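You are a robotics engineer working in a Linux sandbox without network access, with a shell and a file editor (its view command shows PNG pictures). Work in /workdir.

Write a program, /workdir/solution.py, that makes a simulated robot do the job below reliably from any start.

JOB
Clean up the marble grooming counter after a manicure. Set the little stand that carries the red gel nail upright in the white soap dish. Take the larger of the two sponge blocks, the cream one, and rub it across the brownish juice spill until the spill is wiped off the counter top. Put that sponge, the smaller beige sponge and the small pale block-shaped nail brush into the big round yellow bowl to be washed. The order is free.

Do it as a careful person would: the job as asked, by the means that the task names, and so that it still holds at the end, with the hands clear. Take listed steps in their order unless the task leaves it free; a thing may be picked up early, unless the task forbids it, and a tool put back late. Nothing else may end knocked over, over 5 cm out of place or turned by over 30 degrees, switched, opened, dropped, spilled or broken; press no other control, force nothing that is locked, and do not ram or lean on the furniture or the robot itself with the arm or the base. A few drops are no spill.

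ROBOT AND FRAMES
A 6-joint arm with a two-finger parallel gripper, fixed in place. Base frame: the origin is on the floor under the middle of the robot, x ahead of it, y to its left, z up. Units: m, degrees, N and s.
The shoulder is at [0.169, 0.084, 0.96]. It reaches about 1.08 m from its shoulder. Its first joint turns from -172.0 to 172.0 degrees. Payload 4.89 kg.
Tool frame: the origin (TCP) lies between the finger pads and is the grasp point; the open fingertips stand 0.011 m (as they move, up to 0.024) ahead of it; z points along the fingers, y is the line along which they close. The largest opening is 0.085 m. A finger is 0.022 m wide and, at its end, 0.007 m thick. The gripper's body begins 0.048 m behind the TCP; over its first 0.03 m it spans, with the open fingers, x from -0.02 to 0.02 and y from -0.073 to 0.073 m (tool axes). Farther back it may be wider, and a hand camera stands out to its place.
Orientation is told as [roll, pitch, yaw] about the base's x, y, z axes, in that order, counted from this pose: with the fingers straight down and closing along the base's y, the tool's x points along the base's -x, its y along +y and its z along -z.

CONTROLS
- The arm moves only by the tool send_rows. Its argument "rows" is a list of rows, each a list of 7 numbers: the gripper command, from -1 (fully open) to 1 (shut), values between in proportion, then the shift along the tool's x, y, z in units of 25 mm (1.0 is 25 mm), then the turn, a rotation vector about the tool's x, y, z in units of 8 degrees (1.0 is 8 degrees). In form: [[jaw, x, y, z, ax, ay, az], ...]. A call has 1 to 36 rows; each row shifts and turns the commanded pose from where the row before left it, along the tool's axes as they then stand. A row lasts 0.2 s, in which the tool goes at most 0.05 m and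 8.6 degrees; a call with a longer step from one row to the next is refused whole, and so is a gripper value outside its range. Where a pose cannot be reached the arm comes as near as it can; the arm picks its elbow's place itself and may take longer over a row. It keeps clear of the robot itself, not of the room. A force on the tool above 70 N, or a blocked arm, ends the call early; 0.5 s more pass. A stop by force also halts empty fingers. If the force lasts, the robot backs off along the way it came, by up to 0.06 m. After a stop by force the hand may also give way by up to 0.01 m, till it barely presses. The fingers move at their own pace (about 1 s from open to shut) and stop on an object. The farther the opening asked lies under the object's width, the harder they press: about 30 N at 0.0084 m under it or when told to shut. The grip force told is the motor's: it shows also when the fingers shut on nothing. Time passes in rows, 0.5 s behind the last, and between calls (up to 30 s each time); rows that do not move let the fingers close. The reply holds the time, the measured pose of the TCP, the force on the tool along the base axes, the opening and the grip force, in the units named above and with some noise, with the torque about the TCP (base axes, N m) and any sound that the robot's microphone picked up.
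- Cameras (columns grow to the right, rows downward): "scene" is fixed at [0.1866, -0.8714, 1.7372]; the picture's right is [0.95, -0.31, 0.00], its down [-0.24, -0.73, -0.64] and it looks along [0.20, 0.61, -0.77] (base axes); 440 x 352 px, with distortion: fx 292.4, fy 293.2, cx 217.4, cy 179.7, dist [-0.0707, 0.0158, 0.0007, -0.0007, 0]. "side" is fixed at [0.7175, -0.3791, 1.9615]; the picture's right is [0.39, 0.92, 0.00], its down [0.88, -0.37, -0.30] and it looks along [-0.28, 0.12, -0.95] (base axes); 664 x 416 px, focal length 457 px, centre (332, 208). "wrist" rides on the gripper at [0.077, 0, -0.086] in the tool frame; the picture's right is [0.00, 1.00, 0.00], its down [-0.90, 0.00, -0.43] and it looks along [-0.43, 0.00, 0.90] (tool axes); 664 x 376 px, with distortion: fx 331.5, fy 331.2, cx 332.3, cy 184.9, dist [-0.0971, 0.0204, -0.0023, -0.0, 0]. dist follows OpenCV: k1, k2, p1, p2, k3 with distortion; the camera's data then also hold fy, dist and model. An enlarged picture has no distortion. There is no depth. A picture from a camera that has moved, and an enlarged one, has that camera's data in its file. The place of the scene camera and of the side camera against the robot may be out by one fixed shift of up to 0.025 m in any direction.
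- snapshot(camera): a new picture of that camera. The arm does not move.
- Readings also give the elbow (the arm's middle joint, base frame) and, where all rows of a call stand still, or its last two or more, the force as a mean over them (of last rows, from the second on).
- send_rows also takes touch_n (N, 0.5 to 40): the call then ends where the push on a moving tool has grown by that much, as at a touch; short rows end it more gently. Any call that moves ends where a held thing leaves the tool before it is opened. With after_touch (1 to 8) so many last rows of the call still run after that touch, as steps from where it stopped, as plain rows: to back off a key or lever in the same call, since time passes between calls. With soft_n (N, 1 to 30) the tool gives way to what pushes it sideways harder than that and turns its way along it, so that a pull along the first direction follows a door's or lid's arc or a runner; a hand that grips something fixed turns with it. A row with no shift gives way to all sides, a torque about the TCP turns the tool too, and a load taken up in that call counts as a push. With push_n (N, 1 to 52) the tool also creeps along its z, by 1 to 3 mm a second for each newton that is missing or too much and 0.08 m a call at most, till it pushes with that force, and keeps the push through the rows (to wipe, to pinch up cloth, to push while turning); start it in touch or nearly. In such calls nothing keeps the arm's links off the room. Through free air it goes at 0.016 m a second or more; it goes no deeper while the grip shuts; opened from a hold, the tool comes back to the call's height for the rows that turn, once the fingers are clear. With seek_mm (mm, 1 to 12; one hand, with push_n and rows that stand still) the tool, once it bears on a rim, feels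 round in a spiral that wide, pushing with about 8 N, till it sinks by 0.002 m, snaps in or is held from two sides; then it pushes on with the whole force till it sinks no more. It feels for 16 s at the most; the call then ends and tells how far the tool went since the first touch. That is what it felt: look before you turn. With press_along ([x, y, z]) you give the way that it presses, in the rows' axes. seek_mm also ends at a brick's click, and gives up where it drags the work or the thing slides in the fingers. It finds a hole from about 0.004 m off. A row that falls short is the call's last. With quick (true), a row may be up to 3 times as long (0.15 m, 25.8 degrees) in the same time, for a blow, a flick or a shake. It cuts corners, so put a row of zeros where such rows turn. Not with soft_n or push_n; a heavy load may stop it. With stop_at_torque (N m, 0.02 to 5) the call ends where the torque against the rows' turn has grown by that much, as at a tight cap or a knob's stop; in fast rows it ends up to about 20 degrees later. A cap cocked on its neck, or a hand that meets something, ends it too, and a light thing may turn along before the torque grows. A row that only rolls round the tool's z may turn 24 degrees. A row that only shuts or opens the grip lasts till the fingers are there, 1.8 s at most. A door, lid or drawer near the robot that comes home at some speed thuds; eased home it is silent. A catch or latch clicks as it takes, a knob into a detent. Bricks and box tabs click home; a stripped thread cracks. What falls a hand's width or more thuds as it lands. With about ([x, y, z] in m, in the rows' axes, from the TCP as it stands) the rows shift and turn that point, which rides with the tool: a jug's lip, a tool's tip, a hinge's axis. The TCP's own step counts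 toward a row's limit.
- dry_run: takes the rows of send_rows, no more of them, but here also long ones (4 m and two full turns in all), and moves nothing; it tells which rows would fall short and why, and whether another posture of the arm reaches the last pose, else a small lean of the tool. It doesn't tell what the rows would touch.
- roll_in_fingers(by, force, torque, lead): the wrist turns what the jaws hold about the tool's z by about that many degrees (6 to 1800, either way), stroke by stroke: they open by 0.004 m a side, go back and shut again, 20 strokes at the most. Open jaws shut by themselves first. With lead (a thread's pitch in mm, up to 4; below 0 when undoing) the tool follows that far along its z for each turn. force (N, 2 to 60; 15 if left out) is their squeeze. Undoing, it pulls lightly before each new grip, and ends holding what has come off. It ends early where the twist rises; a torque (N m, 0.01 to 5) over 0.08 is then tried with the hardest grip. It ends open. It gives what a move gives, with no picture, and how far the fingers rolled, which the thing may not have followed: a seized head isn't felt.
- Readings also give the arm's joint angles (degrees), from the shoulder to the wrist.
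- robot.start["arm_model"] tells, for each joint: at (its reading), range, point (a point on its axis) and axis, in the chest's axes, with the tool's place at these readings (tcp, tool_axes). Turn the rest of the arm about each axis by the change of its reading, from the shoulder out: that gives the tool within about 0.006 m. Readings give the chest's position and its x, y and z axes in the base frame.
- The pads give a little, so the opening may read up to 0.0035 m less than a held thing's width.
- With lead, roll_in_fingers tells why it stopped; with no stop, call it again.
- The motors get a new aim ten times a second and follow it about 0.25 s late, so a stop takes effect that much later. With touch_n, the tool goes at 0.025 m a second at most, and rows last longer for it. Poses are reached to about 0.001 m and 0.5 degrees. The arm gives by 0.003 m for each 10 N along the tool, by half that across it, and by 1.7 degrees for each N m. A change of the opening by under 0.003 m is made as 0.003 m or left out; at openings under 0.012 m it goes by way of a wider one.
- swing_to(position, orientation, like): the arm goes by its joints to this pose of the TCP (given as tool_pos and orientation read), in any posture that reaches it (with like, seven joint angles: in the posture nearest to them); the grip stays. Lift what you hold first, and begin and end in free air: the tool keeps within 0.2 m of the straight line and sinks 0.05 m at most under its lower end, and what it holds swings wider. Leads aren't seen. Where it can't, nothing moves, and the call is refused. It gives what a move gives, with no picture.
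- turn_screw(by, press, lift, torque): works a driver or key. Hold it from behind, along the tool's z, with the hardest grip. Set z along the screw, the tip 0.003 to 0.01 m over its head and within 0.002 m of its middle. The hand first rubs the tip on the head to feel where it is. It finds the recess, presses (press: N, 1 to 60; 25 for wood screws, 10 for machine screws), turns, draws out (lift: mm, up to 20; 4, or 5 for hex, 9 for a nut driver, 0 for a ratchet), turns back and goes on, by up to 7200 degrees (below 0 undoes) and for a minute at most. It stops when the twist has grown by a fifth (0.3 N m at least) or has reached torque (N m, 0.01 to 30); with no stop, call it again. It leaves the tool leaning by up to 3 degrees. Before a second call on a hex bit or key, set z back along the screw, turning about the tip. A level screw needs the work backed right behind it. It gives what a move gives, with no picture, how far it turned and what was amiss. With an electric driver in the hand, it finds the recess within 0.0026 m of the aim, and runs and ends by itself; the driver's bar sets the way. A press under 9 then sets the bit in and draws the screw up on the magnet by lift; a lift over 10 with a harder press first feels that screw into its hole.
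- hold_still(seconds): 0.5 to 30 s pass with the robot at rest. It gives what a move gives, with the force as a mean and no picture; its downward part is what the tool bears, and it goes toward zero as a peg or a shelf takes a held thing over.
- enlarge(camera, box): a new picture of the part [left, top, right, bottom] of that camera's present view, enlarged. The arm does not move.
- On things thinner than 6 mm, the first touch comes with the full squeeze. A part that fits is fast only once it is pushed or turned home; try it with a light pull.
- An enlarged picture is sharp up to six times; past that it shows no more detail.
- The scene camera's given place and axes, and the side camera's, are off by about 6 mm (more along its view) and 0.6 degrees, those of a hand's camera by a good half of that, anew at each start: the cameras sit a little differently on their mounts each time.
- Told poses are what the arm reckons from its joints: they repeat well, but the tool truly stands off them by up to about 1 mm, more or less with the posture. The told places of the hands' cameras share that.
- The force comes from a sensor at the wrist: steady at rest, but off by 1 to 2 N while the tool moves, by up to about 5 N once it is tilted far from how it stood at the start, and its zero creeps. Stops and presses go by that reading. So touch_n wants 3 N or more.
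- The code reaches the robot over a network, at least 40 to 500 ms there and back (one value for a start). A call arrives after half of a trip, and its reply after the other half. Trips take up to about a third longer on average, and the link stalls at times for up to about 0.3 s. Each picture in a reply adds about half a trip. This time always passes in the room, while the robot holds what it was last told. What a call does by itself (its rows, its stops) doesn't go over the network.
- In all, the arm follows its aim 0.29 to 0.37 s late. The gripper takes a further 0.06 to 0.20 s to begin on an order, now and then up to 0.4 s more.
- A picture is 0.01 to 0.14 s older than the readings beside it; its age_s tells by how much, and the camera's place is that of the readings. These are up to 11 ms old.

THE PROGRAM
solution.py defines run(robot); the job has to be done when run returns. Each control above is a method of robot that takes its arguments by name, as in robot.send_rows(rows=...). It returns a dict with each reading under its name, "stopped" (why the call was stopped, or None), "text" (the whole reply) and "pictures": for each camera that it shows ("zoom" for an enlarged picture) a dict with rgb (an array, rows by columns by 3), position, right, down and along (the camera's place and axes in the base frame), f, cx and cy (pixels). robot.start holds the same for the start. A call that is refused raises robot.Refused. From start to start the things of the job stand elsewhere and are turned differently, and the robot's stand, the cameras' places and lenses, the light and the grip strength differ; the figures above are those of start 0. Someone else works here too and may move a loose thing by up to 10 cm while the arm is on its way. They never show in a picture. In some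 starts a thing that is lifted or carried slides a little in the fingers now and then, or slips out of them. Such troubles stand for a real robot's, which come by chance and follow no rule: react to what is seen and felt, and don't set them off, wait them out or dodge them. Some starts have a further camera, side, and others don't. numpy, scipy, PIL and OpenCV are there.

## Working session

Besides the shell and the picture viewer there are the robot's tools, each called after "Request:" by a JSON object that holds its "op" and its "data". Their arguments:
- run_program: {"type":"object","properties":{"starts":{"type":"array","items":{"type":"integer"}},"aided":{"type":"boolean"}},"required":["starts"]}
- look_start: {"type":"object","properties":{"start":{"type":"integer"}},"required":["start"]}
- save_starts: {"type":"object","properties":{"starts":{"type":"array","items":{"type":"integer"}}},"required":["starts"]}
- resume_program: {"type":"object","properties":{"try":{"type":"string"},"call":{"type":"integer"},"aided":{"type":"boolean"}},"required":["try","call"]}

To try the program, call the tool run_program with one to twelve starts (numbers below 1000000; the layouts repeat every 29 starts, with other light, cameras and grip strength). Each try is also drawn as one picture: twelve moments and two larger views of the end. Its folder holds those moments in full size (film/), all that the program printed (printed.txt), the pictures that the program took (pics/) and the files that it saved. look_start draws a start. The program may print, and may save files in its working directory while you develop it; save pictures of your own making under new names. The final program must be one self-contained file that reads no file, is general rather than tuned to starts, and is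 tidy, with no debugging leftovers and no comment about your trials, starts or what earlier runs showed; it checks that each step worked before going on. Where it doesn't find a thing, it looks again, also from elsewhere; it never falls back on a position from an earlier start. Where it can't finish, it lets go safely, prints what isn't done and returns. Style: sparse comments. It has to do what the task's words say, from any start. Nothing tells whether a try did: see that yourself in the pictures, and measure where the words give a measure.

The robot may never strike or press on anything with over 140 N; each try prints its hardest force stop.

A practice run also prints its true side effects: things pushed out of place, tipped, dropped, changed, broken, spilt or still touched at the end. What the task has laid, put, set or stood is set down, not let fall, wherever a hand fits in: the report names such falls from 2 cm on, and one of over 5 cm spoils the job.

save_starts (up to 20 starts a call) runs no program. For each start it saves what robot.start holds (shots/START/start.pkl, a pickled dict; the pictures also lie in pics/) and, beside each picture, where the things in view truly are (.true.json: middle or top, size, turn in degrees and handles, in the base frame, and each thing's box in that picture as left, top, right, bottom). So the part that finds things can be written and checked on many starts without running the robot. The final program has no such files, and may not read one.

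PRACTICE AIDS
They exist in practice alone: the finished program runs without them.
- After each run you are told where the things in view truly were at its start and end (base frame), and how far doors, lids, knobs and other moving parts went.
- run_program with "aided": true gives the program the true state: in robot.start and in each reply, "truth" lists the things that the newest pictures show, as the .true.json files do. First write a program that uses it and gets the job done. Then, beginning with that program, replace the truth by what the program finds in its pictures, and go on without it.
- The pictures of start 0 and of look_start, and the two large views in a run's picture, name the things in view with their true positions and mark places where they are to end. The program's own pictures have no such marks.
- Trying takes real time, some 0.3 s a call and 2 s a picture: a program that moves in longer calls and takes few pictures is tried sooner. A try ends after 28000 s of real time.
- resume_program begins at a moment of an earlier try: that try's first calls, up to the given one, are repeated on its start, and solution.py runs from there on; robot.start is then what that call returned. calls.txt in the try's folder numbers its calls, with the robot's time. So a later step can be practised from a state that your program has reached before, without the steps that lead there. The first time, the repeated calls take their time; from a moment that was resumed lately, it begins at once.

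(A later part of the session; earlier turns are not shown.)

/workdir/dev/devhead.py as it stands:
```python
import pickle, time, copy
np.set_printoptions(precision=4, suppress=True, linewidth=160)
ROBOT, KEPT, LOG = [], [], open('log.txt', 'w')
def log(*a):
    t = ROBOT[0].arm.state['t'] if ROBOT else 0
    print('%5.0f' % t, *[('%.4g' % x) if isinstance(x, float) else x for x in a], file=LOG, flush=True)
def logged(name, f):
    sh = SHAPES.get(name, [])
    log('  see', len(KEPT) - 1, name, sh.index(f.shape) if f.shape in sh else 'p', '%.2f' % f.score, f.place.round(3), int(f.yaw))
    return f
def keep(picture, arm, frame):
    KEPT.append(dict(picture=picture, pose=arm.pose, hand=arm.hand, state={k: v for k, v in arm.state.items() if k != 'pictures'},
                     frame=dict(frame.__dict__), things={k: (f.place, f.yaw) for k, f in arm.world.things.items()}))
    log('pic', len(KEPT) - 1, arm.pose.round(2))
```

```bash
cd /workdir && ls && wc -l src/*.py && cat dev/build.py && cat dev/drop.py && cat dev/lg.sh
```

```text
dev
pics
runs
shots
solution.py
src
start0
   73 src/00_head.py
  168 src/10_view.py
  230 src/20_find.py
  276 src/30_world.py
   77 src/40_arm.py
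  196 src/45_eyes.py
  214 src/48_plan.py
  218 src/50_job.py
 1452 total
import glob,re,sys
parts=[open(f).read().strip('\n') for f in sorted(glob.glob('src/*.py'))]
if 'final' in sys.argv:
    out=[]
    for l in '\n\n\n'.join(parts).split('\n'):
        if l.endswith('# DEV'):
            m=re.match(r'(\s*)return logged\(name, (.*)\)  # DEV',l)
            if m: out.append(f'{m[1]}return {m[2]}')
        else: out.append(l)
    open('solution.py','w').write('\n'.join(out)+'\n')
else:
    parts.insert(1,open('dev/devhead.py').read())
    open('solution.py','w').write('\n\n\n'.join(parts)+'\n')
if 'drop' in sys.argv:
    open('solution.py','a').write('\nDROP=%r\n'%(sys.argv[sys.argv.index('drop')+1].split(','),)+open('dev/drop.py').read())
_place=Job.place
DROPPED=set()
def place(self):
    arm=self.arm; name=arm.load.name
    if name in DROP and name not in DROPPED:
        DROPPED.add(name)
        rng=np.random.default_rng(int(abs(arm.robot.start['tool_pos'][0])*1e5)+len(DROPPED))
        spots=self.world.open_spots(np.array([self.world.things['flosser'].place[0]+.05,-.2,0]))[0]
        for k in range(200):
            s=spots[rng.integers(len(spots))]
            tilt=(rng.choice([-70,70]),0) if name=='stand' and rng.random()<.6 else (0,rng.choice([-60,60]))
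            pose=np.array([s[0],min(s[1],-.13),.075,rng.uniform(-250,60),*tilt])
            if self.world.room(pose[None],np.concatenate([arm.hand,hand_balls(.085)]))[0]>.01 and arm.travel(pose): break
        load,arm.load=arm.load,None
        arm.grip(.085); arm.load=load
        log('DROPPED',name,arm.pose)
        raise Mishap('dropped on purpose')
    _place(self)
Job.place=place
#!/bin/bash
# usage: lg.sh RUN  -> condensed logs
for d in runs/$1*; do echo "== $d"; grep -v ' pic \| see \|moved?\|stop stopped\|  rub ' $d/log.txt | cut -c1-170; done
```

```bash
cd /workdir && cat src/00_head.py src/10_view.py src/20_find.py
```

```text
import collections
import contextlib
import itertools

import cv2
import numpy as np
from scipy import ndimage, optimize
from scipy.sparse.csgraph import dijkstra
from scipy.spatial import ConvexHull
from scipy.spatial.transform import Rotation

COUNTER_HEIGHT = 0.84
COUNTER_DEPTH = 0.52
FULL_OPENING = 0.085
FINGERS_DOWN = np.diag([-1.0, 1.0, -1.0])
UP = np.array([0.0, 0.0, 1.0])
HAND_CAMERA = np.array([0.077, 0.0, -0.086])
SHOULDER = np.array([0.06, 0.0, 0.96])

FIXTURES = ('bowl', 'flosser', 'lamp', 'heater', 'teal stand')
WASHED = ('brush', 'small sponge', 'large sponge')
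VESSEL = {'brush': 'bowl', 'small sponge': 'bowl', 'stand': 'dish', 'large sponge': 'bowl'}


def about_z(degrees):
    return Rotation.from_euler('z', degrees, degrees=True).as_matrix()


def unit(v):
    return v / np.maximum(np.linalg.norm(v, axis=-1, keepdims=True), 1e-9)


def direction(degrees):
    return np.stack([np.cos(np.radians(degrees)), np.sin(np.radians(degrees))], -1)


def bearing(v):
    return np.degrees(np.arctan2(v[..., 1], v[..., 0]))


def wrap(degrees):
    return (degrees + 180) % 360 - 180


def combinations(*values):
    return np.array(list(itertools.product(*values)), float)


def fingertip(opening):
    """How far the fingertips stand ahead of the TCP."""
    return np.sqrt(0.0571 ** 2 - (opening / 2 - 0.0063) ** 2) - 0.0329


def finger_ends(opening):
    """The corners of the fingers' ends in the tool frame, as balls of no size."""
    return combinations((-0.011, 0.011), (-opening / 2 - 0.005, opening / 2 + 0.005), [fingertip(opening)], [0])


def hand_balls(opening):
    """Balls (x, y, z, radius) in the tool frame that cover the gripper and its camera."""
    y, z = 500 * opening, 1000 * fingertip(opening)
    knuckle = np.array([y + 24, z - 49])
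    crank = np.array([np.interp(y, [0, 21, 42.5], v) for v in ([53, 60, 62], [-63, -73, -90])])
    finger = [(x, y + 3.5, z - d, 3.8) for x in (-7.5, 0, 7.5) for d in (3.8, 11, 19, 27, 34)]
    finger += [(0, y + 7, z - d, 7) for d in (13, 23, 33)]
    finger += [(x, y + 13, z - 45, 8) for x in (-6, 6)]
    finger += [(x, *q, 8) for x in (-6, 6) for q in np.linspace(knuckle, crank, 5)]
    finger += [(x, *q, 8) for x in (-11, 11) for q in np.linspace((y + 6, z - 43), (13, -80), 4)]
    finger += [(0, 9, -67, 20), (0, 22, -86, 20), (-49, 5, -91, 10), (-49, 5, -110, 10)]
    balls = finger + [(x, -y, z, r) for x, y, z, r in finger]
    balls += [(*(27 * direction(a)), -112, 12) for a in range(0, 360, 30)]
    balls += [(0, 0, d, 40) for d in (-138, -165, -195)] + [(84, 0, -99, 21), (55, 0, -115, 10)]
    return np.array(balls) / 1000
class Frame:
    """The counter's frame: x along the front edge, y from it toward the robot, z up from the top."""

    def __init__(self):
        self.axes = np.eye(3)
        self.origin = COUNTER_HEIGHT * UP
        self.mount = np.zeros(6)
        self.marble = np.zeros(2)

    def point(self, p):
        return (np.asarray(p, float) - self.origin) @ self.axes

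    def move(self, degrees, shift):
        self.axes = self.axes @ about_z(degrees)
        self.origin = self.origin + self.axes @ shift


class Grid:
    def __init__(self, low, high, step):
        self.low, self.step = np.array(low[:2], float), step
        self.size = tuple(int(n) for n in np.ceil((np.array(high[:2]) - self.low) / step))
        self.cells = np.dstack(np.meshgrid(*(np.arange(n, dtype=np.float32) for n in self.size)))

    def point(self, cell):
        return self.low + np.asarray(cell, float) * self.step


def outline(canvas, pixels, value):
    cv2.fillConvexPoly(canvas, cv2.convexHull(np.round(pixels * 16).astype(np.int32)), value, shift=4)


class View:
    """An undistorted picture of the hand camera, with the fingers and their load masked out."""

    def __init__(self, picture, frame, hand):
        self.frame, self.colours = frame, {}
        self.told_place = np.array(picture['position'], float)
        self.told_axes = np.column_stack([picture[k] for k in ('right', 'down', 'along')])
        self.K = np.array([[picture['f'], 0, picture['cx']],
                           [0, picture.get('fy', picture['f']), picture['cy']], [0, 0, 1.0]])
        self.rgb = cv2.undistort(np.ascontiguousarray(picture['rgb']), self.K,
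                                 np.array(picture.get('dist', np.zeros(5)), float))
        self.valid = np.zeros(self.rgb.shape[:2], np.uint8)
        self.valid[2:-2, 2:-2] = 1
        depth = self.depth(hand[:, :3])
        for ball, d in zip(hand[depth > 0.035], depth[depth > 0.035]):
            cv2.circle(self.valid, self.project(ball[:3]).astype(int).tolist(),
                       int((ball[3] + 0.005) / d * self.K[0, 0]), 0, -1)
        if (hand[:, 3] == 0).any():
            self.blot(self.valid, hand[hand[:, 3] == 0, :3])

    def camera(self, mount=None):
        mount = self.frame.mount if mount is None else mount
        place = self.frame.point(self.told_place + self.told_axes @ mount[:3])
        return place, self.frame.axes.T @ self.told_axes @ Rotation.from_rotvec(mount[3:]).as_matrix()

    def depth(self, points):
        place, axes = self.camera()
        return (np.asarray(points, float) - place) @ axes[:, 2]

    def project(self, points):
        place, axes = self.camera()
        q = (np.asarray(points, float) - place) @ axes @ self.K.T
        return q[..., :2] / np.maximum(q[..., 2:], 1e-3)

    def blot(self, mask, points):
        if self.depth(points).min() > 0.02:
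            outline(mask, self.project(points), 0)

    def on_plane(self, pixels, z=0.0, mount=None):
        place, axes = self.camera(mount)
        pixels = np.asarray(pixels, float)
        rays = np.concatenate([pixels, np.ones_like(pixels[..., :1])], -1) @ np.linalg.inv(self.K).T @ axes.T
        return place + rays * (z - place[2]) / np.minimum(rays[..., 2:], -1e-3)

    def flatten(self, image, grid, z=0.0):
        """The image as it falls on a level plane, seen from above."""
        place, axes = self.camera()
        H = self.K @ axes.T @ np.array([[grid.step, 0, grid.low[0] - place[0]],
                                        [0, grid.step, grid.low[1] - place[1]], [0, 0, z - place[2]]])
        flat = cv2.warpPerspective(image, H, grid.size, flags=cv2.INTER_LINEAR | cv2.WARP_INVERSE_MAP)
        flat[grid.cells @ H[2, :2] + H[2, 2] < 0.05] = 0
        return flat

    def seen(self, grid, z=0.0, border=1):
        return cv2.erode(self.flatten(self.valid, grid, z), np.ones((2 * border + 1,) * 2, np.uint8)) > 0

    def logs(self, blur=0.8):
        return np.log(cv2.GaussianBlur(self.rgb.astype(np.float32), (0, 0), blur) + 8)


def slopes(image):
    return np.dstack([cv2.Sobel(image, cv2.CV_32F, *axis) / 8 for axis in ((1, 0), (0, 1))])


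def align_frame(views, frame, angles):
    """Lay the frame on the pair of lines made by the blue wall and the counter's front edge."""
    grid = Grid((-1.4, -1.4), (1.4, 1.4), 0.004)
    places, to_blue, to_bright = [], [], []
    for view in views:
        flat, seen = view.flatten(view.logs(1.2), grid), view.seen(grid, border=2)
        seen &= np.linalg.norm(grid.point(grid.cells) - view.camera()[0][:2], axis=-1) < 1.2
        places.append(grid.point(grid.cells[seen]))
        for store, image, full in ((to_blue, flat[..., 2] - flat[..., 0], 0.03), (to_bright, flat.mean(-1), 0.03)):
            slope = slopes(image)[seen]
            store.append(slope / np.maximum(np.linalg.norm(slope, axis=-1, keepdims=True), full))
    places, to_blue, to_bright = (np.concatenate(a) for a in (places, to_blue, to_bright))
    depth, best = round(COUNTER_DEPTH / grid.step), (0, 0, 0)
    for angle in angles:
        normal = direction(angle + 90)
        rows = np.round((places @ normal + 2) / grid.step).astype(int)
        wall, edge = (ndimage.gaussian_filter1d(np.bincount(rows, -slope @ normal, 1001), 1.0)
                      for slope in (to_blue, to_bright))
        score = np.maximum(wall[:-depth], 0) * (ndimage.maximum_filter1d(abs(edge), 5)[depth:] + 0.5 * wall[:-depth].clip(0))
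        best = max(best, (score.max(), angle, (score.argmax() + depth) * grid.step - 2))
    frame.move(best[1], [0, best[2], 0])
    return best[0]


def calibrate(views, frame):
    """Find the camera's mounting error and the top's height from marble patterns seen in several views."""
    grid = Grid((-0.55, -0.5), (0.9, -0.01), 0.0015)
    half, slack = 14, 9
    flats = []
    for view in views:
        flat = view.flatten(view.logs().mean(-1), grid)
        seen = view.seen(grid, border=half + 4)
        seen &= np.linalg.norm(grid.point(grid.cells) - view.camera()[0][:2], axis=-1) < 0.45
        flats.append((np.clip(flat - cv2.GaussianBlur(flat, (0, 0), 4), -0.08, 0.08), seen))
    pairs = []
    for a, b in itertools.combinations(range(len(views)), 2):
        both = (flats[a][1] & flats[b][1])
        found = []
        for row in range(half + slack, grid.size[1] - half - slack, half):
            for col in range(half + slack, grid.size[0] - half - slack, half):
                if not both[row, col]:
                    continue
                patch = flats[a][0][row - half:row + half + 1, col - half:col + half + 1]
                area = flats[b][0][row - half - slack:row + half + slack + 1, col - half - slack:col + half + slack + 1]
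                fit = cv2.matchTemplate(area, patch, cv2.TM_CCOEFF_NORMED)
                _, peak, _, (x, y) = cv2.minMaxLoc(fit)
                if peak < 0.6 or min(x, y) == 0 or max(x, y) == 2 * slack:
                    continue
                near = fit[y - 1:y + 2, x - 1:x + 2]
                slope = np.array([near[1, 2] - near[1, 0], near[2, 1] - near[0, 1]]) / 2
                mixed = (near[0, 2] + near[2, 0] - near[0, 0] - near[2, 2]) / 4
                bend = np.array([[2 * peak - near[1, 0] - near[1, 2], mixed], [mixed, 2 * peak - near[0, 1] - near[2, 1]]])
                if np.linalg.eigvalsh(bend)[0] > 0.04:
                    found.append([(col, row), np.array([col + x, row + y]) - slack + np.linalg.solve(bend, slope)])
        if found:
            points = np.pad(grid.point(found), ((0, 0), (0, 0), (0, 1)))
            pairs.append((views[a], views[a].project(points[:, 0]), views[b], views[b].project(points[:, 1])))
    if sum(len(pair[1]) for pair in pairs) < 30:
        return
    spread, lift = np.array([0.003] * 3 + [0.007] * 3 + [0.002]), frame.origin[2] - COUNTER_HEIGHT
    weights = np.concatenate([np.full((len(p), 1), min(1, 5 / len(p))) for _, p, _, _ in pairs])

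    def misfit(x):
        mount, z = (x * spread)[:6], (x * spread)[6] - lift
        gaps = np.concatenate([a.on_plane(p, z, mount) - b.on_plane(q, z, mount) for a, p, b, q in pairs])[:, :2]
        size = np.linalg.norm(gaps, axis=1, keepdims=True) + 1e-9
        return np.concatenate([(gaps / size * np.sqrt(weights * np.log1p((size / tolerance) ** 2))).ravel(), x])

    x = np.append(frame.mount, lift) / spread
    for tolerance in (0.003, 0.0015, 0.0007):
        x = optimize.least_squares(misfit, x).x
    frame.mount = (x * spread)[:6]
    frame.move(0, ((x * spread)[6] - lift) * UP)
# Ranges of warmth, log(red / blue), and of greenness, both counted from the marble's tint.
COLOURS = {
    'beige': (0.07, 0.31, 0.005, 0.10),
    'brown': (0.26, 0.90, -0.05, 0.13),
    'wood': (0.08, 0.90, -0.07, 0.18),
    'yellow': (0.25, 3.0, 0.065, 1.0),
    'red': (0.62, 3.0, -2.0, -0.30),
    'teal': (-3.0, -0.35, 0.22, 2.0),
    'blue': (-3.0, -0.55, -0.15, 0.22),
    'pink': (-0.12, 0.38, -0.6, -0.08),
    'pale': (-0.3, 0.7, -0.1, 0.085),
    'marble': (-0.22, 0.2, -0.06, 0.06),
}


def tint_of(view):
    logs = view.logs(0.7)
    return np.dstack([logs[..., 0] - logs[..., 2], logs[..., 1] - (logs[..., 0] + logs[..., 2]) / 2])


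def marble_tint(views):
    grid, samples = Grid((-0.6, -0.45), (0.8, -0.02), 0.005), []
    for view in views:
        top = view.flatten(view.rgb, grid).max(-1)
        tint = view.flatten(tint_of(view), grid)[view.seen(grid) & (top > 80) & (top < 240)]
        samples.append(tint[(abs(tint[:, 0]) < 0.35) & (abs(tint[:, 1]) < 0.08)])
    return np.median(np.concatenate(samples), 0)


def colour_of(view, colour):
    """Per pixel, how well it fits the named colour, from 0 to 1."""
    if colour not in view.colours:
        tint, fit = (tint_of(view) - view.frame.marble).astype(np.float32), 1.0
        if colour == 'wood':  # only a narrow rim of it shows, so it is counted from its surroundings
            around = cv2.morphologyEx(cv2.GaussianBlur(tint[..., 0], (0, 0), 1.5), cv2.MORPH_OPEN, np.ones((19, 19)))
            tint[..., 0] -= np.maximum(around, 0)
        for values, low, high, soft in ((tint[..., 0], *COLOURS[colour][:2], 0.06),
                                        (tint[..., 1], *COLOURS[colour][2:], 0.03)):
            fit = np.minimum(fit, np.minimum(values - low, high - values) / soft + 0.5)
        view.colours[colour] = np.maximum(fit, 0).astype(np.float32)
    return view.colours[colour]


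def disc(radius, *heights, at=(0, 0)):
    return np.array([(*(radius * d + at), z) for z in heights for d in direction(np.arange(0, 360, 12))])


def block(size, foot=0.0, bevel=0.0, at=(0, 0)):
    half = np.array(size) / 2
    signs = combinations(*[(-1, 1)] * 3)
    corners = [signs * (half - bevel * (1 - axis)) for axis in (*np.eye(3), np.full(3, 0.58))]
    return np.concatenate(corners) + (*at, foot + half[2])


class Shape:
    """Convex coloured parts, listed from hindmost to foremost; the last coloured one is searched for."""

    def __init__(self, parts, period=180, tipped=(0, 0)):
        self.tipped = tipped
        turn = Rotation.from_euler('xy', tipped, degrees=True).as_matrix()
        points = np.concatenate([p for _, p in parts]) @ turn.T
        self.offset = -UP * points[:, 2].min() if any(tipped) else np.zeros(3)
        self.turn = turn
        self.parts = [(colour, p @ turn.T + self.offset) for colour, p in parts]
        self.points = points + self.offset
        self.colours = list(dict.fromkeys(colour for colour, _ in parts if colour))
        self.key, key_points = [part for part in self.parts if part[0]][-1]
        self.level = key_points[:, 2].mean()
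        self.radius = np.linalg.norm(self.points[:, :2], axis=1).max()
        self.period = period


class Found:
    def __init__(self, shape, place, yaw, score):
        self.shape, self.place, self.yaw, self.score = shape, np.array(place, float), yaw, score

    def world(self, points):
        return np.asarray(points, float) @ about_z(self.yaw).T + self.place

    @property
    def points(self):
        return self.world(self.shape.points)

    @property
    def middle(self):
        return self.world((self.shape.points.min(0) + self.shape.points.max(0)) / 2)


def sponge_shapes(length, width, height):
    sizes = ((length, width, height), (length, height, width), (width, height, length))
    return [Shape([('beige', block(size, bevel=0.007))]) for size in sizes]


def stand_parts(colour):
    nail = np.concatenate([disc(0.0066, 0.028, 0.032, at=(x, 0)) for x in (-0.0064, 0.0064)])
    return [('yellow', disc(0.017, 0, 0.005)), ('yellow', disc(0.0045, 0.005, 0.028)), (colour, nail)]


def brush_shapes():
    back, bristles = block((0.05, 0.024, 0.007), 0, 0.001), (None, block((0.044, 0.018, 0.006), 0.007))
    return [Shape([('wood', back), bristles]), Shape([bristles, ('brown', back)], tipped=(180, 0)),
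            Shape([bristles, ('brown', back)], 360, tipped=(90, 0))]


def stand_shapes():
    parts = stand_parts('red')
    crosswise = [(colour, points @ about_z(90).T) for colour, points in parts]
    return [Shape(parts), Shape(crosswise, 360, tipped=(0, 110)), Shape(parts, 360, tipped=(0, 98))]


def pale_top(shape):
    """In the bowl the sides of a thing glow yellow, and only its top keeps its colour."""
    top = shape.points[shape.points[:, 2] > shape.points[:, 2].max() - 0.005]
    return Shape([(None, shape.points), ('pale', top)], shape.period)


SHAPES = {
    'bowl': [Shape([('yellow', np.concatenate([disc(0.074, 0), disc(0.1, 0.089)]))], 0)],
    'flosser': [Shape([('blue', block((0.024, 0.02, 0.024), 0.038, 0.006))], 0)],
    'lamp': [Shape([('pink', disc(0.0095, 0.089, 0.095))], 0)],
    'heater': [Shape([('pink', block((0.24, 0.11, 0.06), 0, 0.015)),
                      ('pink', block((0.225, 0.088, 0.068), 0.06, 0.015, at=(0, -0.01)))], 0)],
    'teal stand': [Shape(stand_parts('teal'))],
    'stand': stand_shapes(),
    'brush': brush_shapes(),
    'small sponge': sponge_shapes(0.051, 0.041, 0.028),
    'large sponge': sponge_shapes(0.076, 0.061, 0.03),
}


def evidence(view, colour, others):
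    """Per pixel +1 for the colour, -1 against it, and 0 where the hand or another thing is in the way."""
    known = view.valid.astype(np.float32)
    for points in others:
        view.blot(known, points)
    return np.dstack([(2 * colour_of(view, colour) - 1) * known, known])


def match(looks, shape, centre, reach, step, yaws):
    """Best place and yaw near centre, by comparing the shape's drawing with each view."""
    rim = max(2, round(max(0.004, 0.2 * shape.radius) / step))
    slack, level = int(np.ceil(reach / step)), centre[2] + shape.level
    total, weight = np.zeros((2, len(yaws), 2 * slack + 1, 2 * slack + 1), np.float32)
    for view, maps in looks:
        eye = view.camera()[0] - centre
        parts = [[points @ about_z(yaw).T for _, points in shape.parts] for yaw in yaws]
        parts = [[(eye + (p - eye) * (shape.level - eye[2]) / (p[:, 2:] - eye[2]))[:, :2] / step for p in drawing]
                 for drawing in parts]
        half = int(max(abs(p).max() for drawing in parts for p in drawing)) + rim + 1
        if half * step > 2 * shape.radius + 0.05:
            continue
        grid = Grid(centre - (half + slack) * step, centre + (half + slack + 0.5) * step, step)
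        flats = {colour: cv2.split(view.flatten(maps[colour], grid, level)) for colour in shape.colours}
        for i, drawing in enumerate(parts):
            labels = np.zeros((2 * half + 1,) * 2, np.uint8)
            for (colour, _), pixels in zip(shape.parts, drawing):
                outline(labels, pixels + half, shape.colours.index(colour) + 1 if colour else 99)
            for label, colour in enumerate(shape.colours, 1):
                inside = labels == label
                near = cv2.dilate(inside.view(np.uint8), cv2.getStructuringElement(cv2.MORPH_ELLIPSE, (2 * rim + 1,) * 2))
                outside = ((near > 0) | (labels == 99)) & ~inside
                pattern = (inside / max(inside.sum(), 1) - outside / max(outside.sum(), 1)).astype(np.float32)
                share = (2 if colour == shape.key else 1) / (len(shape.colours) + 1) / 2
                total[i] += share * cv2.matchTemplate(flats[colour][0], pattern, cv2.TM_CCORR)
                weight[i] += share * cv2.matchTemplate(flats[colour][1], abs(pattern), cv2.TM_CCORR)
    score = total / np.maximum(weight, 0.75)
    i, row, col = np.unravel_index(score.argmax(), score.shape)
    return Found(shape, centre + np.array([col - slack, row - slack, 0]) * step, yaws[i], float(score.max()))


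def find(views, shapes, low, high, sees, others, z=0.0):
    """Best fit of any of the shapes between the corners low and high; the first shape is the likeliest."""
    colours = {colour for shape in shapes for colour in shape.colours}
    looks = [(view, {colour: evidence(view, colour, others(colour)) for colour in colours}) for view in views]
    best = Found(shapes[0], np.zeros(3), 0, -1)
    for shape in shapes:
        reach, step = max(0.03, 0.7 * shape.radius), max(0.0015, shape.radius / 20)
        tiles = Grid(np.array(low[:2]) - shape.radius / 2, np.array(high[:2]) + shape.radius / 2, reach / 12)
        shown = sum(view.flatten(maps[shape.key][..., 0], tiles, z + shape.level) > 0.2 for view, maps in looks)
        cells = np.argwhere(shown >= (2 if len(views) > 3 else 1))[:, ::-1]
        fits = []
        for tile, count in zip(*np.unique(cells // 24, axis=0, return_counts=True)):
            spot = np.append(tiles.point(cells[(cells // 24 == tile).all(1)].mean(0)), z + shape.level)
            chosen = [look for look in looks if count >= 3 and sees(look[0], spot)]
            if chosen:
                centre = np.append(tiles.point(tile * 24 + 12), z)
                fits.append(match(chosen, shape, centre, 1.3 * reach, step, np.arange(0, shape.period or 1, 15)))
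        for fit in sorted(fits, key=lambda fit: -fit.score)[:3]:
            chosen = [look for look in looks if sees(look[0], fit.place + shape.level * UP)]
            for step, turn in ((max(0.001, shape.radius / 40), 4.0), (max(0.0005, shape.radius / 100), 1.0)):
                yaws = fit.yaw + turn * np.arange(-3, 4) if shape.period else [0.0]
                fit = match(chosen, shape, fit.place, 8 * step, step, yaws)
            fit.score -= 0.08 * (shape is not shapes[0])
            best = max(best, fit, key=lambda fit: fit.score)
    return best


DISH = Shape([('marble', np.concatenate([disc(1, 0) * (0.042, 0.033, 0), disc(1, 0.047) * (0.058, 0.045, 1)]))])


def find_dish(views, low, high):
    """The white dish hardly differs from the marble, so it is found by the oval edge of its rim."""
    def fit(low, high, step, yaws):
        half = int(0.06 / step) + 3
        grid = Grid(np.array(low[:2]) - half * step, np.array(high[:2]) + half * step, step)
        edges, known = np.zeros(grid.size[::-1], complex), 0.0
        for view in views:
            seen = view.seen(grid, 0.047, 2) & (np.linalg.norm(grid.point(grid.cells) - view.camera()[0][:2], axis=-1) < 0.45)
            slope = slopes(view.flatten(view.logs(0.7 + 200 * step).mean(-1), grid, 0.047)) @ (1, 1j) / step
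            white = view.flatten(colour_of(view, 'marble'), grid, 0.047)
            edges += seen * white * slope ** 2 / (abs(slope) ** 2 + 8 ** 2)
            known = known + seen.astype(np.float32)
        best = Found(DISH, np.zeros(3), 0, -1)
        y, x = np.mgrid[-half:half + 1, -half:half + 1] * step
        for yaw in yaws:
            local = (x + 1j * y) * np.exp(-1j * np.radians(yaw))
            normal = local.real / 0.0578 ** 2 + 1j * local.imag / 0.045 ** 2 + 1e-9
            gap = (np.hypot(local.real / 0.0578, local.imag / 0.045) - 1) * 0.05
            band = np.exp(-(gap / step) ** 2)
            pattern = band * (normal / abs(normal) * np.exp(1j * np.radians(yaw))) ** 2 / band.sum()
            total, more, weight = (cv2.matchTemplate(a.astype(np.float32), b.astype(np.float32), cv2.TM_CCORR) for a, b in (
                (edges.real, pattern.real), (edges.imag, pattern.imag), (known, abs(pattern))))
            share = (total + more) / np.maximum(weight, min(len(views), 2) * 0.8)
            _, score, _, cell = cv2.minMaxLoc((share - 0.33) / 0.67)
            if score > best.score:
                best = Found(DISH, np.append(grid.point(np.array(cell) + half), 0), yaw, score)
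        return best

    rough = fit(low, high, 0.002, np.arange(0, 180, 12))
    return fit(rough.place - 0.005, rough.place + 0.005, 0.001, rough.yaw + np.arange(-9, 10, 3))
```

```bash
cd /workdir && cat src/30_world.py src/40_arm.py
```

```text
class Solid:
    """A convex body, which may have a convex hollow."""

    def __init__(self, points, hollow=None):
        self.points, self.low, self.high = points, points.min(0), points.max(0)
        self.faces, self.hollow = (None if p is None else np.unique(ConvexHull(p).equations.round(5), axis=0)
                                   for p in (points, hollow))

    def gap(self, points):
        gap = (points @ self.faces[:, :3].T + self.faces[:, 3]).max(-1)
        if self.hollow is None:
            return gap
        return np.maximum(gap, -(points @ self.hollow[:, :3].T + self.hollow[:, 3]).max(-1))


def box(low, high, bevel=0.0):
    low, high = np.array(low, float), np.array(high, float)
    return block(high - low, low[2], bevel, at=(low + high)[:2] / 2)


def tube(radius, *points):
    return np.concatenate([block([2 * radius] * 3, -radius, radius / 2) + point for point in points])


# The bodies that belong to each mark or thing, in its own frame.
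BODIES = {
    'flosser': [box((-0.056, -0.13, -0.02), (0.056, -0.009, 0.18), 0.012), box((-0.014, -0.01, 0.036), (0.014, 0.016, 0.064)),
                box((-0.048, -0.048, 0.11), (-0.012, -0.006, 0.28)), tube(0.007, (-0.03, -0.02, 0.275), (-0.03, 0.033, 0.25)),
                tube(0.006, (-0.058, -0.089, 0.04), (-0.09, -0.089, 0.026), (-0.115, -0.077, 0), (-0.13, -0.055, 0)),
                tube(0.006, (-0.13, -0.055, 0), (-0.128, -0.032, 0), (-0.123, -0.02, 0.048), (-0.107, -0.021, 0.11)),
                tube(0.006, (-0.107, -0.021, 0.11), (-0.073, -0.032, 0.184), (-0.045, -0.032, 0.2)),
                box((-0.125, -0.22, 0.07), (-0.075, -0.175, 0.16)), box((-0.9, -0.3, 0), (-0.6, 0.5, 1)),
                box((-0.9, -0.3, 0.41), (-0.255, -0.085, 1))],
    'lamp': [box((-0.07, -0.096, -0.02), (0.13, 0.046, 0.09), 0.01), box((-0.06, 0.03, 0), (0.12, 0.116, 0.009)),
             disc(0.012, 0.085, 0.097)],
    'heater': [box((-0.121, -0.056, -0.02), (0.121, 0.056, 0.062), 0.01), box((-0.115, -0.056, 0.05), (0.115, 0.042, 0.13), 0.01),
               box((-0.069, 0.05, 0.012), (-0.049, 0.078, 0.034)), box((0.14, -0.2, 0), (0.5, 0.11, 1))],
}
HOLLOWS = {
    'bowl': np.concatenate([disc(0.0567, -0.03), disc(0.1265, 0.2)]),
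    'dish': np.concatenate([disc(1, -0.03) * (0.023, 0.015, 1), disc(1, 0.12) * (0.083, 0.066, 1)]),
}
FLOOR = {'bowl': 0.004, 'dish': 0.005}
INSIDE = {'bowl': (0.065, 0.065), 'dish': (0.03, 0.022)}
WALL = [Solid(box((-1.5, -1, z), (1.5, y, 1.5)))
        for y, z in ((-COUNTER_DEPTH, 0), (-0.508, 0.08), (-0.48, 0.24))]
UNSURVEYED = [Solid(box(low, high)) for low, high in (
    ((-1.5, -1, 0), (1.5, 0, 0.27)), ((-1.5, -1, 0), (1.5, -0.24, 1.5)), ((-1.5, -1, 0), (-0.43, 0.5, 1.5)))]


def bodies_of(name, thing):
    if name in BODIES:
        return [Solid(thing.world(points)) for points in BODIES[name]]
    if name in HOLLOWS:
        return [Solid(thing.points, thing.world(HOLLOWS[name]))]
    if 'stand' in name:
        return [Solid(thing.world(points)) for _, points in thing.shape.parts]
    return [] if name == 'spill' else [Solid(thing.points)]


def tool_axes(poses):
    """A pose is x, y, z, yaw, pitch and roll in the counter's frame."""
    return Rotation.from_euler('ZYX', np.asarray(poses)[..., 3:], degrees=True).as_matrix() @ FINGERS_DOWN


def carried(poses, balls):
    """The balls of the tool frame at each pose."""
    places = balls[:, :3] @ tool_axes(poses).swapaxes(-1, -2) + poses[..., None, :3]
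    return np.concatenate([places, np.broadcast_to(balls[:, 3:], (*places.shape[:-1], 1))], -1)


def shifted(poses, by):
    return poses + np.concatenate([by, 0 * by], -1)


def backed(poses, distance):
    return shifted(poses, -distance * tool_axes(poses)[..., 2])


def between(way, step, turn):
    poses = [way[0]]
    for a, b in zip(way, way[1:]):
        count = max(np.linalg.norm((b - a)[:3]) / step, abs(b - a)[3:].sum() / turn, 1)
        poses.extend(np.linspace(a, b, int(np.ceil(count)) + 1)[1:])
    return np.array(poses)


def posture(frame, poses):
    """Whether the arm reaches each pose in its elbow-up posture, and balls that cover its wrist and forearm."""
    axes = frame.axes @ tool_axes(poses)
    along = axes[..., 2]
    wrist = frame.origin + poses[:, :3] @ frame.axes.T - 0.242 * along - SHOULDER
    out = np.linalg.norm(wrist[:, :2], axis=1)
    first = bearing(wrist) - np.degrees(np.arcsin(0.134 / np.maximum(out, 0.135)))
    ahead, aside = (np.pad(direction(first + turn), ((0, 0), (0, 1))) for turn in (0, 90))
    fifth = unit(np.cross(aside, along))
    fourth = wrist + 0.1 * fifth - 0.127 * aside
    span = np.linalg.norm(fourth, axis=1)
    bend = np.degrees(np.arccos(np.clip((span ** 2 - 0.425 ** 2 - 0.392 ** 2) / (2 * 0.425 * 0.392), -1, 1)))
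    lift = np.arctan2(fourth[:, 2], (fourth * ahead).sum(1))
    lift += np.arccos(np.clip((span ** 2 + 0.425 ** 2 - 0.392 ** 2) / (2 * 0.425 * span), -1, 1))
    elbow = 0.425 * (np.cos(lift)[:, None] * ahead + np.sin(lift)[:, None] * UP)
    level = first - poses[:, 3] - bearing(frame.axes[:, 0])
    last = np.degrees(np.arctan2((np.cross(fifth, axes[..., 0]) * along).sum(1), (fifth * axes[..., 0]).sum(1)))
    last = level + wrap(last - level)
    reached = (out > 0.22) & (bend > 14) & (bend < 148) & (abs(last) < 165) & (abs(first) < 165)
    places = [wrist + d * along for d in (0.01, -0.015)] + [wrist + d * fifth for d in (0.05, 0.1)]
    places += [fourth + d * aside for d in (0.14, 0.065)] + [fourth + d * (elbow - fourth) for d in (0, 0.15, 0.3, 0.5)]
    places = frame.point(np.stack(places, 1) + SHOULDER)
    return reached, np.concatenate([places, np.full((*places.shape[:2], 1), 0.046)], -1)


class World:
    """What has been found on the counter, and the room that it leaves."""

    def __init__(self, frame):
        self.frame, self.things = frame, {}
        self.bodies = {'wall': WALL, 'unsurveyed': UNSURVEYED}

    def put(self, name, thing):
        self.things[name], self.bodies[name] = thing, bodies_of(name, thing)

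    def within(self, vessel, thing):
        if vessel not in self.things:
            return False
        offset = (thing.place - self.things[vessel].place) @ about_z(self.things[vessel].yaw)
        return np.linalg.norm(offset[:2] / INSIDE[vessel]) < 1

    def contents(self, vessel):
        return [name for name in VESSEL if name in self.things and self.within(vessel, self.things[name])]

    def solids(self, but=()):
        return [solid for name, solids in self.bodies.items() if name not in but for solid in solids]

    def gaps(self, balls, but=(), enough=0.03):
        """The least gap of each row of balls to the bodies, not counting the counter itself."""
        places, radii = balls[..., :3].reshape(-1, 3), balls[..., 3].ravel()
        gaps = np.full(len(places), enough)
        low, high = (places + sign * (radii[:, None] + enough) for sign in (-1, 1))
        least, most = low.min(0, initial=9), high.max(0, initial=-9)
        for solid in self.solids(but):
            if (most > solid.low).all() and (least < solid.high).all():
                near = np.flatnonzero(((high > solid.low) & (low < solid.high)).all(1))
                gaps[near] = np.minimum(gaps[near], solid.gap(places[near]) - radii[near])
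        return gaps.reshape(balls.shape[:-1]).min(-1)

    def room(self, poses, hand, but=(), top=True):
        """The clearance of hand and arm at each pose; -1 where the pose is out of reach."""
        reached, arm = posture(self.frame, poses)
        room = np.full(len(poses), -1.0)
        if reached.any():
            balls = np.concatenate([carried(poses[reached], hand), arm[reached]], 1)
            above = balls[..., 2] - balls[..., 3] + (0 if top else 0.03 * (balls[..., 3] < 0.0075))
            room[reached] = np.minimum(self.gaps(balls, but), above.min(1))
        return room

    def in_sight(self, eyes, points, but=()):
        eyes, points = np.broadcast_arrays(eyes, points)
        line = points[..., None, :] + np.linspace(0, 0.85, 36)[:, None] ** 1.5 * (eyes - points)[..., None, :]
        return self.gaps(np.concatenate([line, 0 * line[..., :1]], -1), (*but, 'unsurveyed'), 0.001) > 0

    def uncovered(self, view):
        mask = view.valid.copy()
        for solid in self.solids():
            if solid.high[2] < 0.3:
                view.blot(mask, solid.points)
        return mask

    def ground(self, thing, but):
        """The height of the low support, if any, that lies under the thing."""
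        for vessel, floor in FLOOR.items():
            if self.within(vessel, thing):
                return floor
        column = np.array([(*thing.place[:2], z, 0) for z in np.arange(0.0005, 0.013, 0.001)])
        return 0.001 * np.argmax(self.gaps(column[:, None], but) > 0)

    def open_spots(self, near):
        """Spots on the top with their costs: the most open ones that are close by."""
        spots = combinations(near[0] + np.arange(-0.3, 0.31, 0.02), np.arange(-0.25, -0.06, 0.02), [0])
        clear = self.gaps(np.pad(spots + 0.02 * UP, ((0, 0), (0, 1)))[:, None], enough=0.09)
        cost = np.linalg.norm(spots - near, axis=1) - 20 * clear
        best = np.argsort(cost)[:20]
        return spots[best], cost[best]

    def route(self, start, goal, hand, level=False):
        """Ways from start to goal through a lattice of free poses, the cheapest first; level keeps to the goal's height."""
        ends = np.array([start, goal])
        spots = [*ends[:, :2], ends[:, :2].mean(0)] + [(x, y) for x in ends[:, 0] for y in (-0.07, -0.16)]
        turns = np.unique([*ends[:, 3:], *(ends[:, 3:] * (1, 0, 0))], axis=0)
        heights = {0.07, 0.1, 0.13, 0.17, 0.22, 0.28, 0.34, *ends[:, 2]}
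        nodes = np.array([(*spot, z, *turn) for spot in spots for z in heights for turn in turns])
        chance = np.random.default_rng(0)
        strays = start + chance.beta(0.3, 0.3, (300, 1)) * (goal - start) + chance.normal(0, (0.06, 0.06, 0.04, 15, 8, 8), (300, 6))
        nodes = np.concatenate([ends, backed(ends, 0.04), nodes, strays])
        margin = 0.018
        need = np.minimum(self.room(nodes, hand) - 0.003, margin)
        nodes, need = (a[(need >= margin) | (np.arange(len(need)) < 4)] for a in (nodes, need))
        steps, off_level = nodes - nodes[:, None], 6 * level * abs(nodes[:, 2] - goal[2])
        spans = np.linalg.norm(steps[..., :3], axis=-1)
        cost = 0.03 + (spans + 0.001 * abs(steps[..., 3:]).sum(-1)) * (1 + off_level + off_level[:, None])
        cost[need < min(need[0], 0)] = cost[:, need < min(need[0], 0)] = np.inf
        free = set()
        for _ in range(300):
            lengths, before = dijkstra(cost, indices=0, return_predecessors=True)
            if np.isinf(lengths[1]):
                return
            path = [1]
            while path[0]:
                path.insert(0, before[path[0]])
            for a, b in reversed(list(zip(path, path[1:]))):
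                if (a, b) not in free:
                    poses = between(nodes[[a, b]], 0.015, 6)
                    from_ends = [np.linalg.norm(poses[:, :3] - nodes[i, :3], axis=1) for i in (a, b)]
                    wanted = np.minimum(margin, np.minimum(need[a] + 0.05 * from_ends[0], need[b] + 0.05 * from_ends[1]))
                    lack = (wanted - self.room(poses, hand))[1:]
                    if lack.max() > 0:
                        block = poses[1 + lack.argmax(), :3] - nodes[:, None, :3]
                        share = ((block * steps[..., :3]).sum(-1) / (spans ** 2 + 1e-9)).clip(0, 1)
                        cost += 0.03 * (np.linalg.norm(block - share[..., None] * steps[..., :3], axis=-1) < 0.04)
                        cost[a, b] = np.inf
                        break
                    free.add((a, b))
            else:
                yield nodes[path]
                cost[path[:-1], path[1:]] += 0.3


def find_clutter(views, world, low, high):
    """Bodies for all other coloured things: the space that looks coloured from every side."""
    grid, levels = Grid(low, high, 0.01), np.arange(0.005, 0.125, 0.01)
    coloured, bare = np.zeros((2, len(levels), *grid.size[::-1]))
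    for view in views:
        warm, green = np.moveaxis(tint_of(view) - world.frame.marble, -1, 0)
        vivid = ((green < -0.08) | (warm < -0.3) | (green > 0.08 + 0.5 * warm.clip(0))).astype(np.uint8)
        vivid = cv2.morphologyEx(cv2.morphologyEx(vivid, cv2.MORPH_OPEN, np.ones((3, 3))), cv2.MORPH_CLOSE, np.ones((9, 9)))
        known = world.uncovered(view) * (view.rgb.max(-1) > 35)
        pixels = np.dstack(np.meshgrid(*(np.arange(n) for n in known.shape[::-1])))
        known[view.on_plane(pixels)[..., 1] < 0.01 - COUNTER_DEPTH] = 0
        maps = np.dstack([vivid * known, (1 - cv2.dilate(vivid, np.ones((5, 5)))) * known])
        for i, z in enumerate(levels):
            flat = view.flatten(maps, grid, z)
            coloured[i] += flat[..., 0]
            bare[i] += flat[..., 1]
    filled = (coloured >= 2) & (bare <= 0.2 * coloured - 0.3)
    labels = ndimage.label(filled)[0]
    cells = np.argwhere(filled & np.isin(labels, labels[:4]))
    groups = np.column_stack([labels[tuple(cells.T)], cells[:, 1:] // 4])
    solids = []
    for group in np.unique(groups, axis=0):
        part = cells[(groups == group).all(1)]
        if len(part) > 3:
            points = np.column_stack([grid.point(part[:, :0:-1]), levels[part[:, 0]]])
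            points = np.concatenate([points, points * (1, 1, 0)])
            solids.append(Solid((points[:, None] + 0.005 * combinations(*[(-1, 1)] * 3)).reshape(-1, 3)))
    return solids


def find_stain(views, world, grid, warmth):
    """The cells of the top that look at least that much warmer than the marble, and those that were seen."""
    stained, seen = np.zeros((2, *grid.size[::-1]))
    for view in views:
        warm, green = np.moveaxis(tint_of(view) - world.frame.marble, -1, 0)
        known = cv2.erode(world.uncovered(view), np.ones((7, 7))) * (view.rgb.min(-1) < 245)
        near = np.linalg.norm(grid.point(grid.cells) - view.camera()[0][:2], axis=-1) < 0.45
        stained += near * view.flatten(known * ((warm > warmth) & (abs(green - 0.03) < 0.07)), grid)
        seen += near * view.flatten(known, grid)
    return ndimage.binary_opening(stained > 0.55 * seen, np.ones((3, 3))), seen > 0


def find_spill(views, world, low, high):
    """The largest brown patch on the top; its size is its score."""
    grid = Grid(low, high, 0.002)
    labels = ndimage.label(find_stain(views, world, grid, 0.25)[0])[0]
    sizes = np.bincount(labels.ravel(), minlength=2)[1:]
    points = np.pad(grid.point(grid.cells[labels == (sizes.argmax() + 1) * sizes.any()]), ((0, 0), (0, 1)))
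    return Found(Shape([('brown', points - points.mean(0))]), points.mean(0), 0, min(sizes.max() / 600, 1))
class Mishap(Exception):
    """A step went wrong in a way that a new look and a new attempt may mend."""


class Arm:
    def __init__(self, robot, world):
        self.robot, self.world, self.frame, self.state = robot, world, world.frame, robot.start
        self.opening = FULL_OPENING
        self.load = None

    @property
    def pose(self):
        turn = Rotation.from_matrix(self.frame.axes.T) * Rotation.from_euler('xyz', self.state['orientation'], degrees=True)
        yaw, pitch, roll = turn.as_euler('ZYX', degrees=True)
        joints = self.state['joint angles']
        level = joints[0] - joints[-1] - bearing(self.frame.axes[:, 0])
        return np.array([*self.frame.point(self.state['tool_pos']), level + wrap(yaw - level), pitch, roll])

    @property
    def width(self):
        return float(np.clip(self.state['gripper_width'], 0, FULL_OPENING))

    @property
    def hand(self):
        balls = hand_balls(self.width)
        return balls if self.load is None else np.concatenate([balls, self.load.balls])

    def holds(self):
        return self.width > 0.006 and self.state['grasp_force'] > 1.2

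    def rows(self, way, step, turn):
        jaw, rows = 1 - 2 * self.opening / FULL_OPENING, []
        for leg in zip([self.pose, *way], way):
            poses = between(np.array(leg), step, turn)
            axes = tool_axes(poses)
            shifts = np.einsum('ni,nij->nj', np.diff(poses[:, :3], axis=0), axes[:-1])
            turns = Rotation.from_matrix(axes[:-1].swapaxes(1, 2) @ axes[1:]).as_rotvec(degrees=True)
            rows += [[jaw, *shift, *turn] for shift, turn in zip((shifts / 0.025).tolist(), (turns / 8).tolist())]
            rows.append([jaw] + [0.0] * 6)
        return rows

    def reaches(self, way):
        rows = [row for row in self.rows(way, 0.12, 30) if any(row[1:])]
        return not rows or 'fall short' not in self.robot.dry_run(rows=rows[:36])['text']

    def follow(self, way, step=0.03, **options):
        """Go through the poses. Returns whether a touch, if one was asked for, ended the move."""
        rows = self.rows(way, step, 8)
        for first in range(0, len(rows), 36):
            self.state = self.robot.send_rows(rows=rows[first:first + 36], **options)
            stopped = self.state['stopped']
            log('stop', stopped) if stopped else None  # DEV
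            if self.load is not None and not self.holds():
                raise Mishap('it slipped out of the fingers')
            if stopped and 'touch_n' in options:
                return True
            if stopped:
                raise Mishap('the arm was stopped')
        return False

    def travel(self, goal):
        for way in itertools.islice(self.world.route(self.pose, goal, self.hand, self.load is not None), 3):
            if self.reaches(way[1:]):
                self.follow(way[1:])
                return True
        return False

    def grip(self, opening):
        self.opening = float(np.clip(opening, 0, FULL_OPENING))
        self.state = self.robot.send_rows(rows=[[1 - 2 * self.opening / FULL_OPENING] + [0.0] * 6])

    def withdraw(self, distance=0.07):
        """Leave backward or upward, whichever is freer."""
        pose = self.pose
        ends = [backed(pose, distance), shifted(pose, distance * UP)]
        rooms = [self.world.room(np.linspace(pose, end, 12)[1:], self.hand, top=False) for end in ends]
        self.follow([ends[np.argmax([room.min() + room.mean() for room in rooms])]], 0.012)
```

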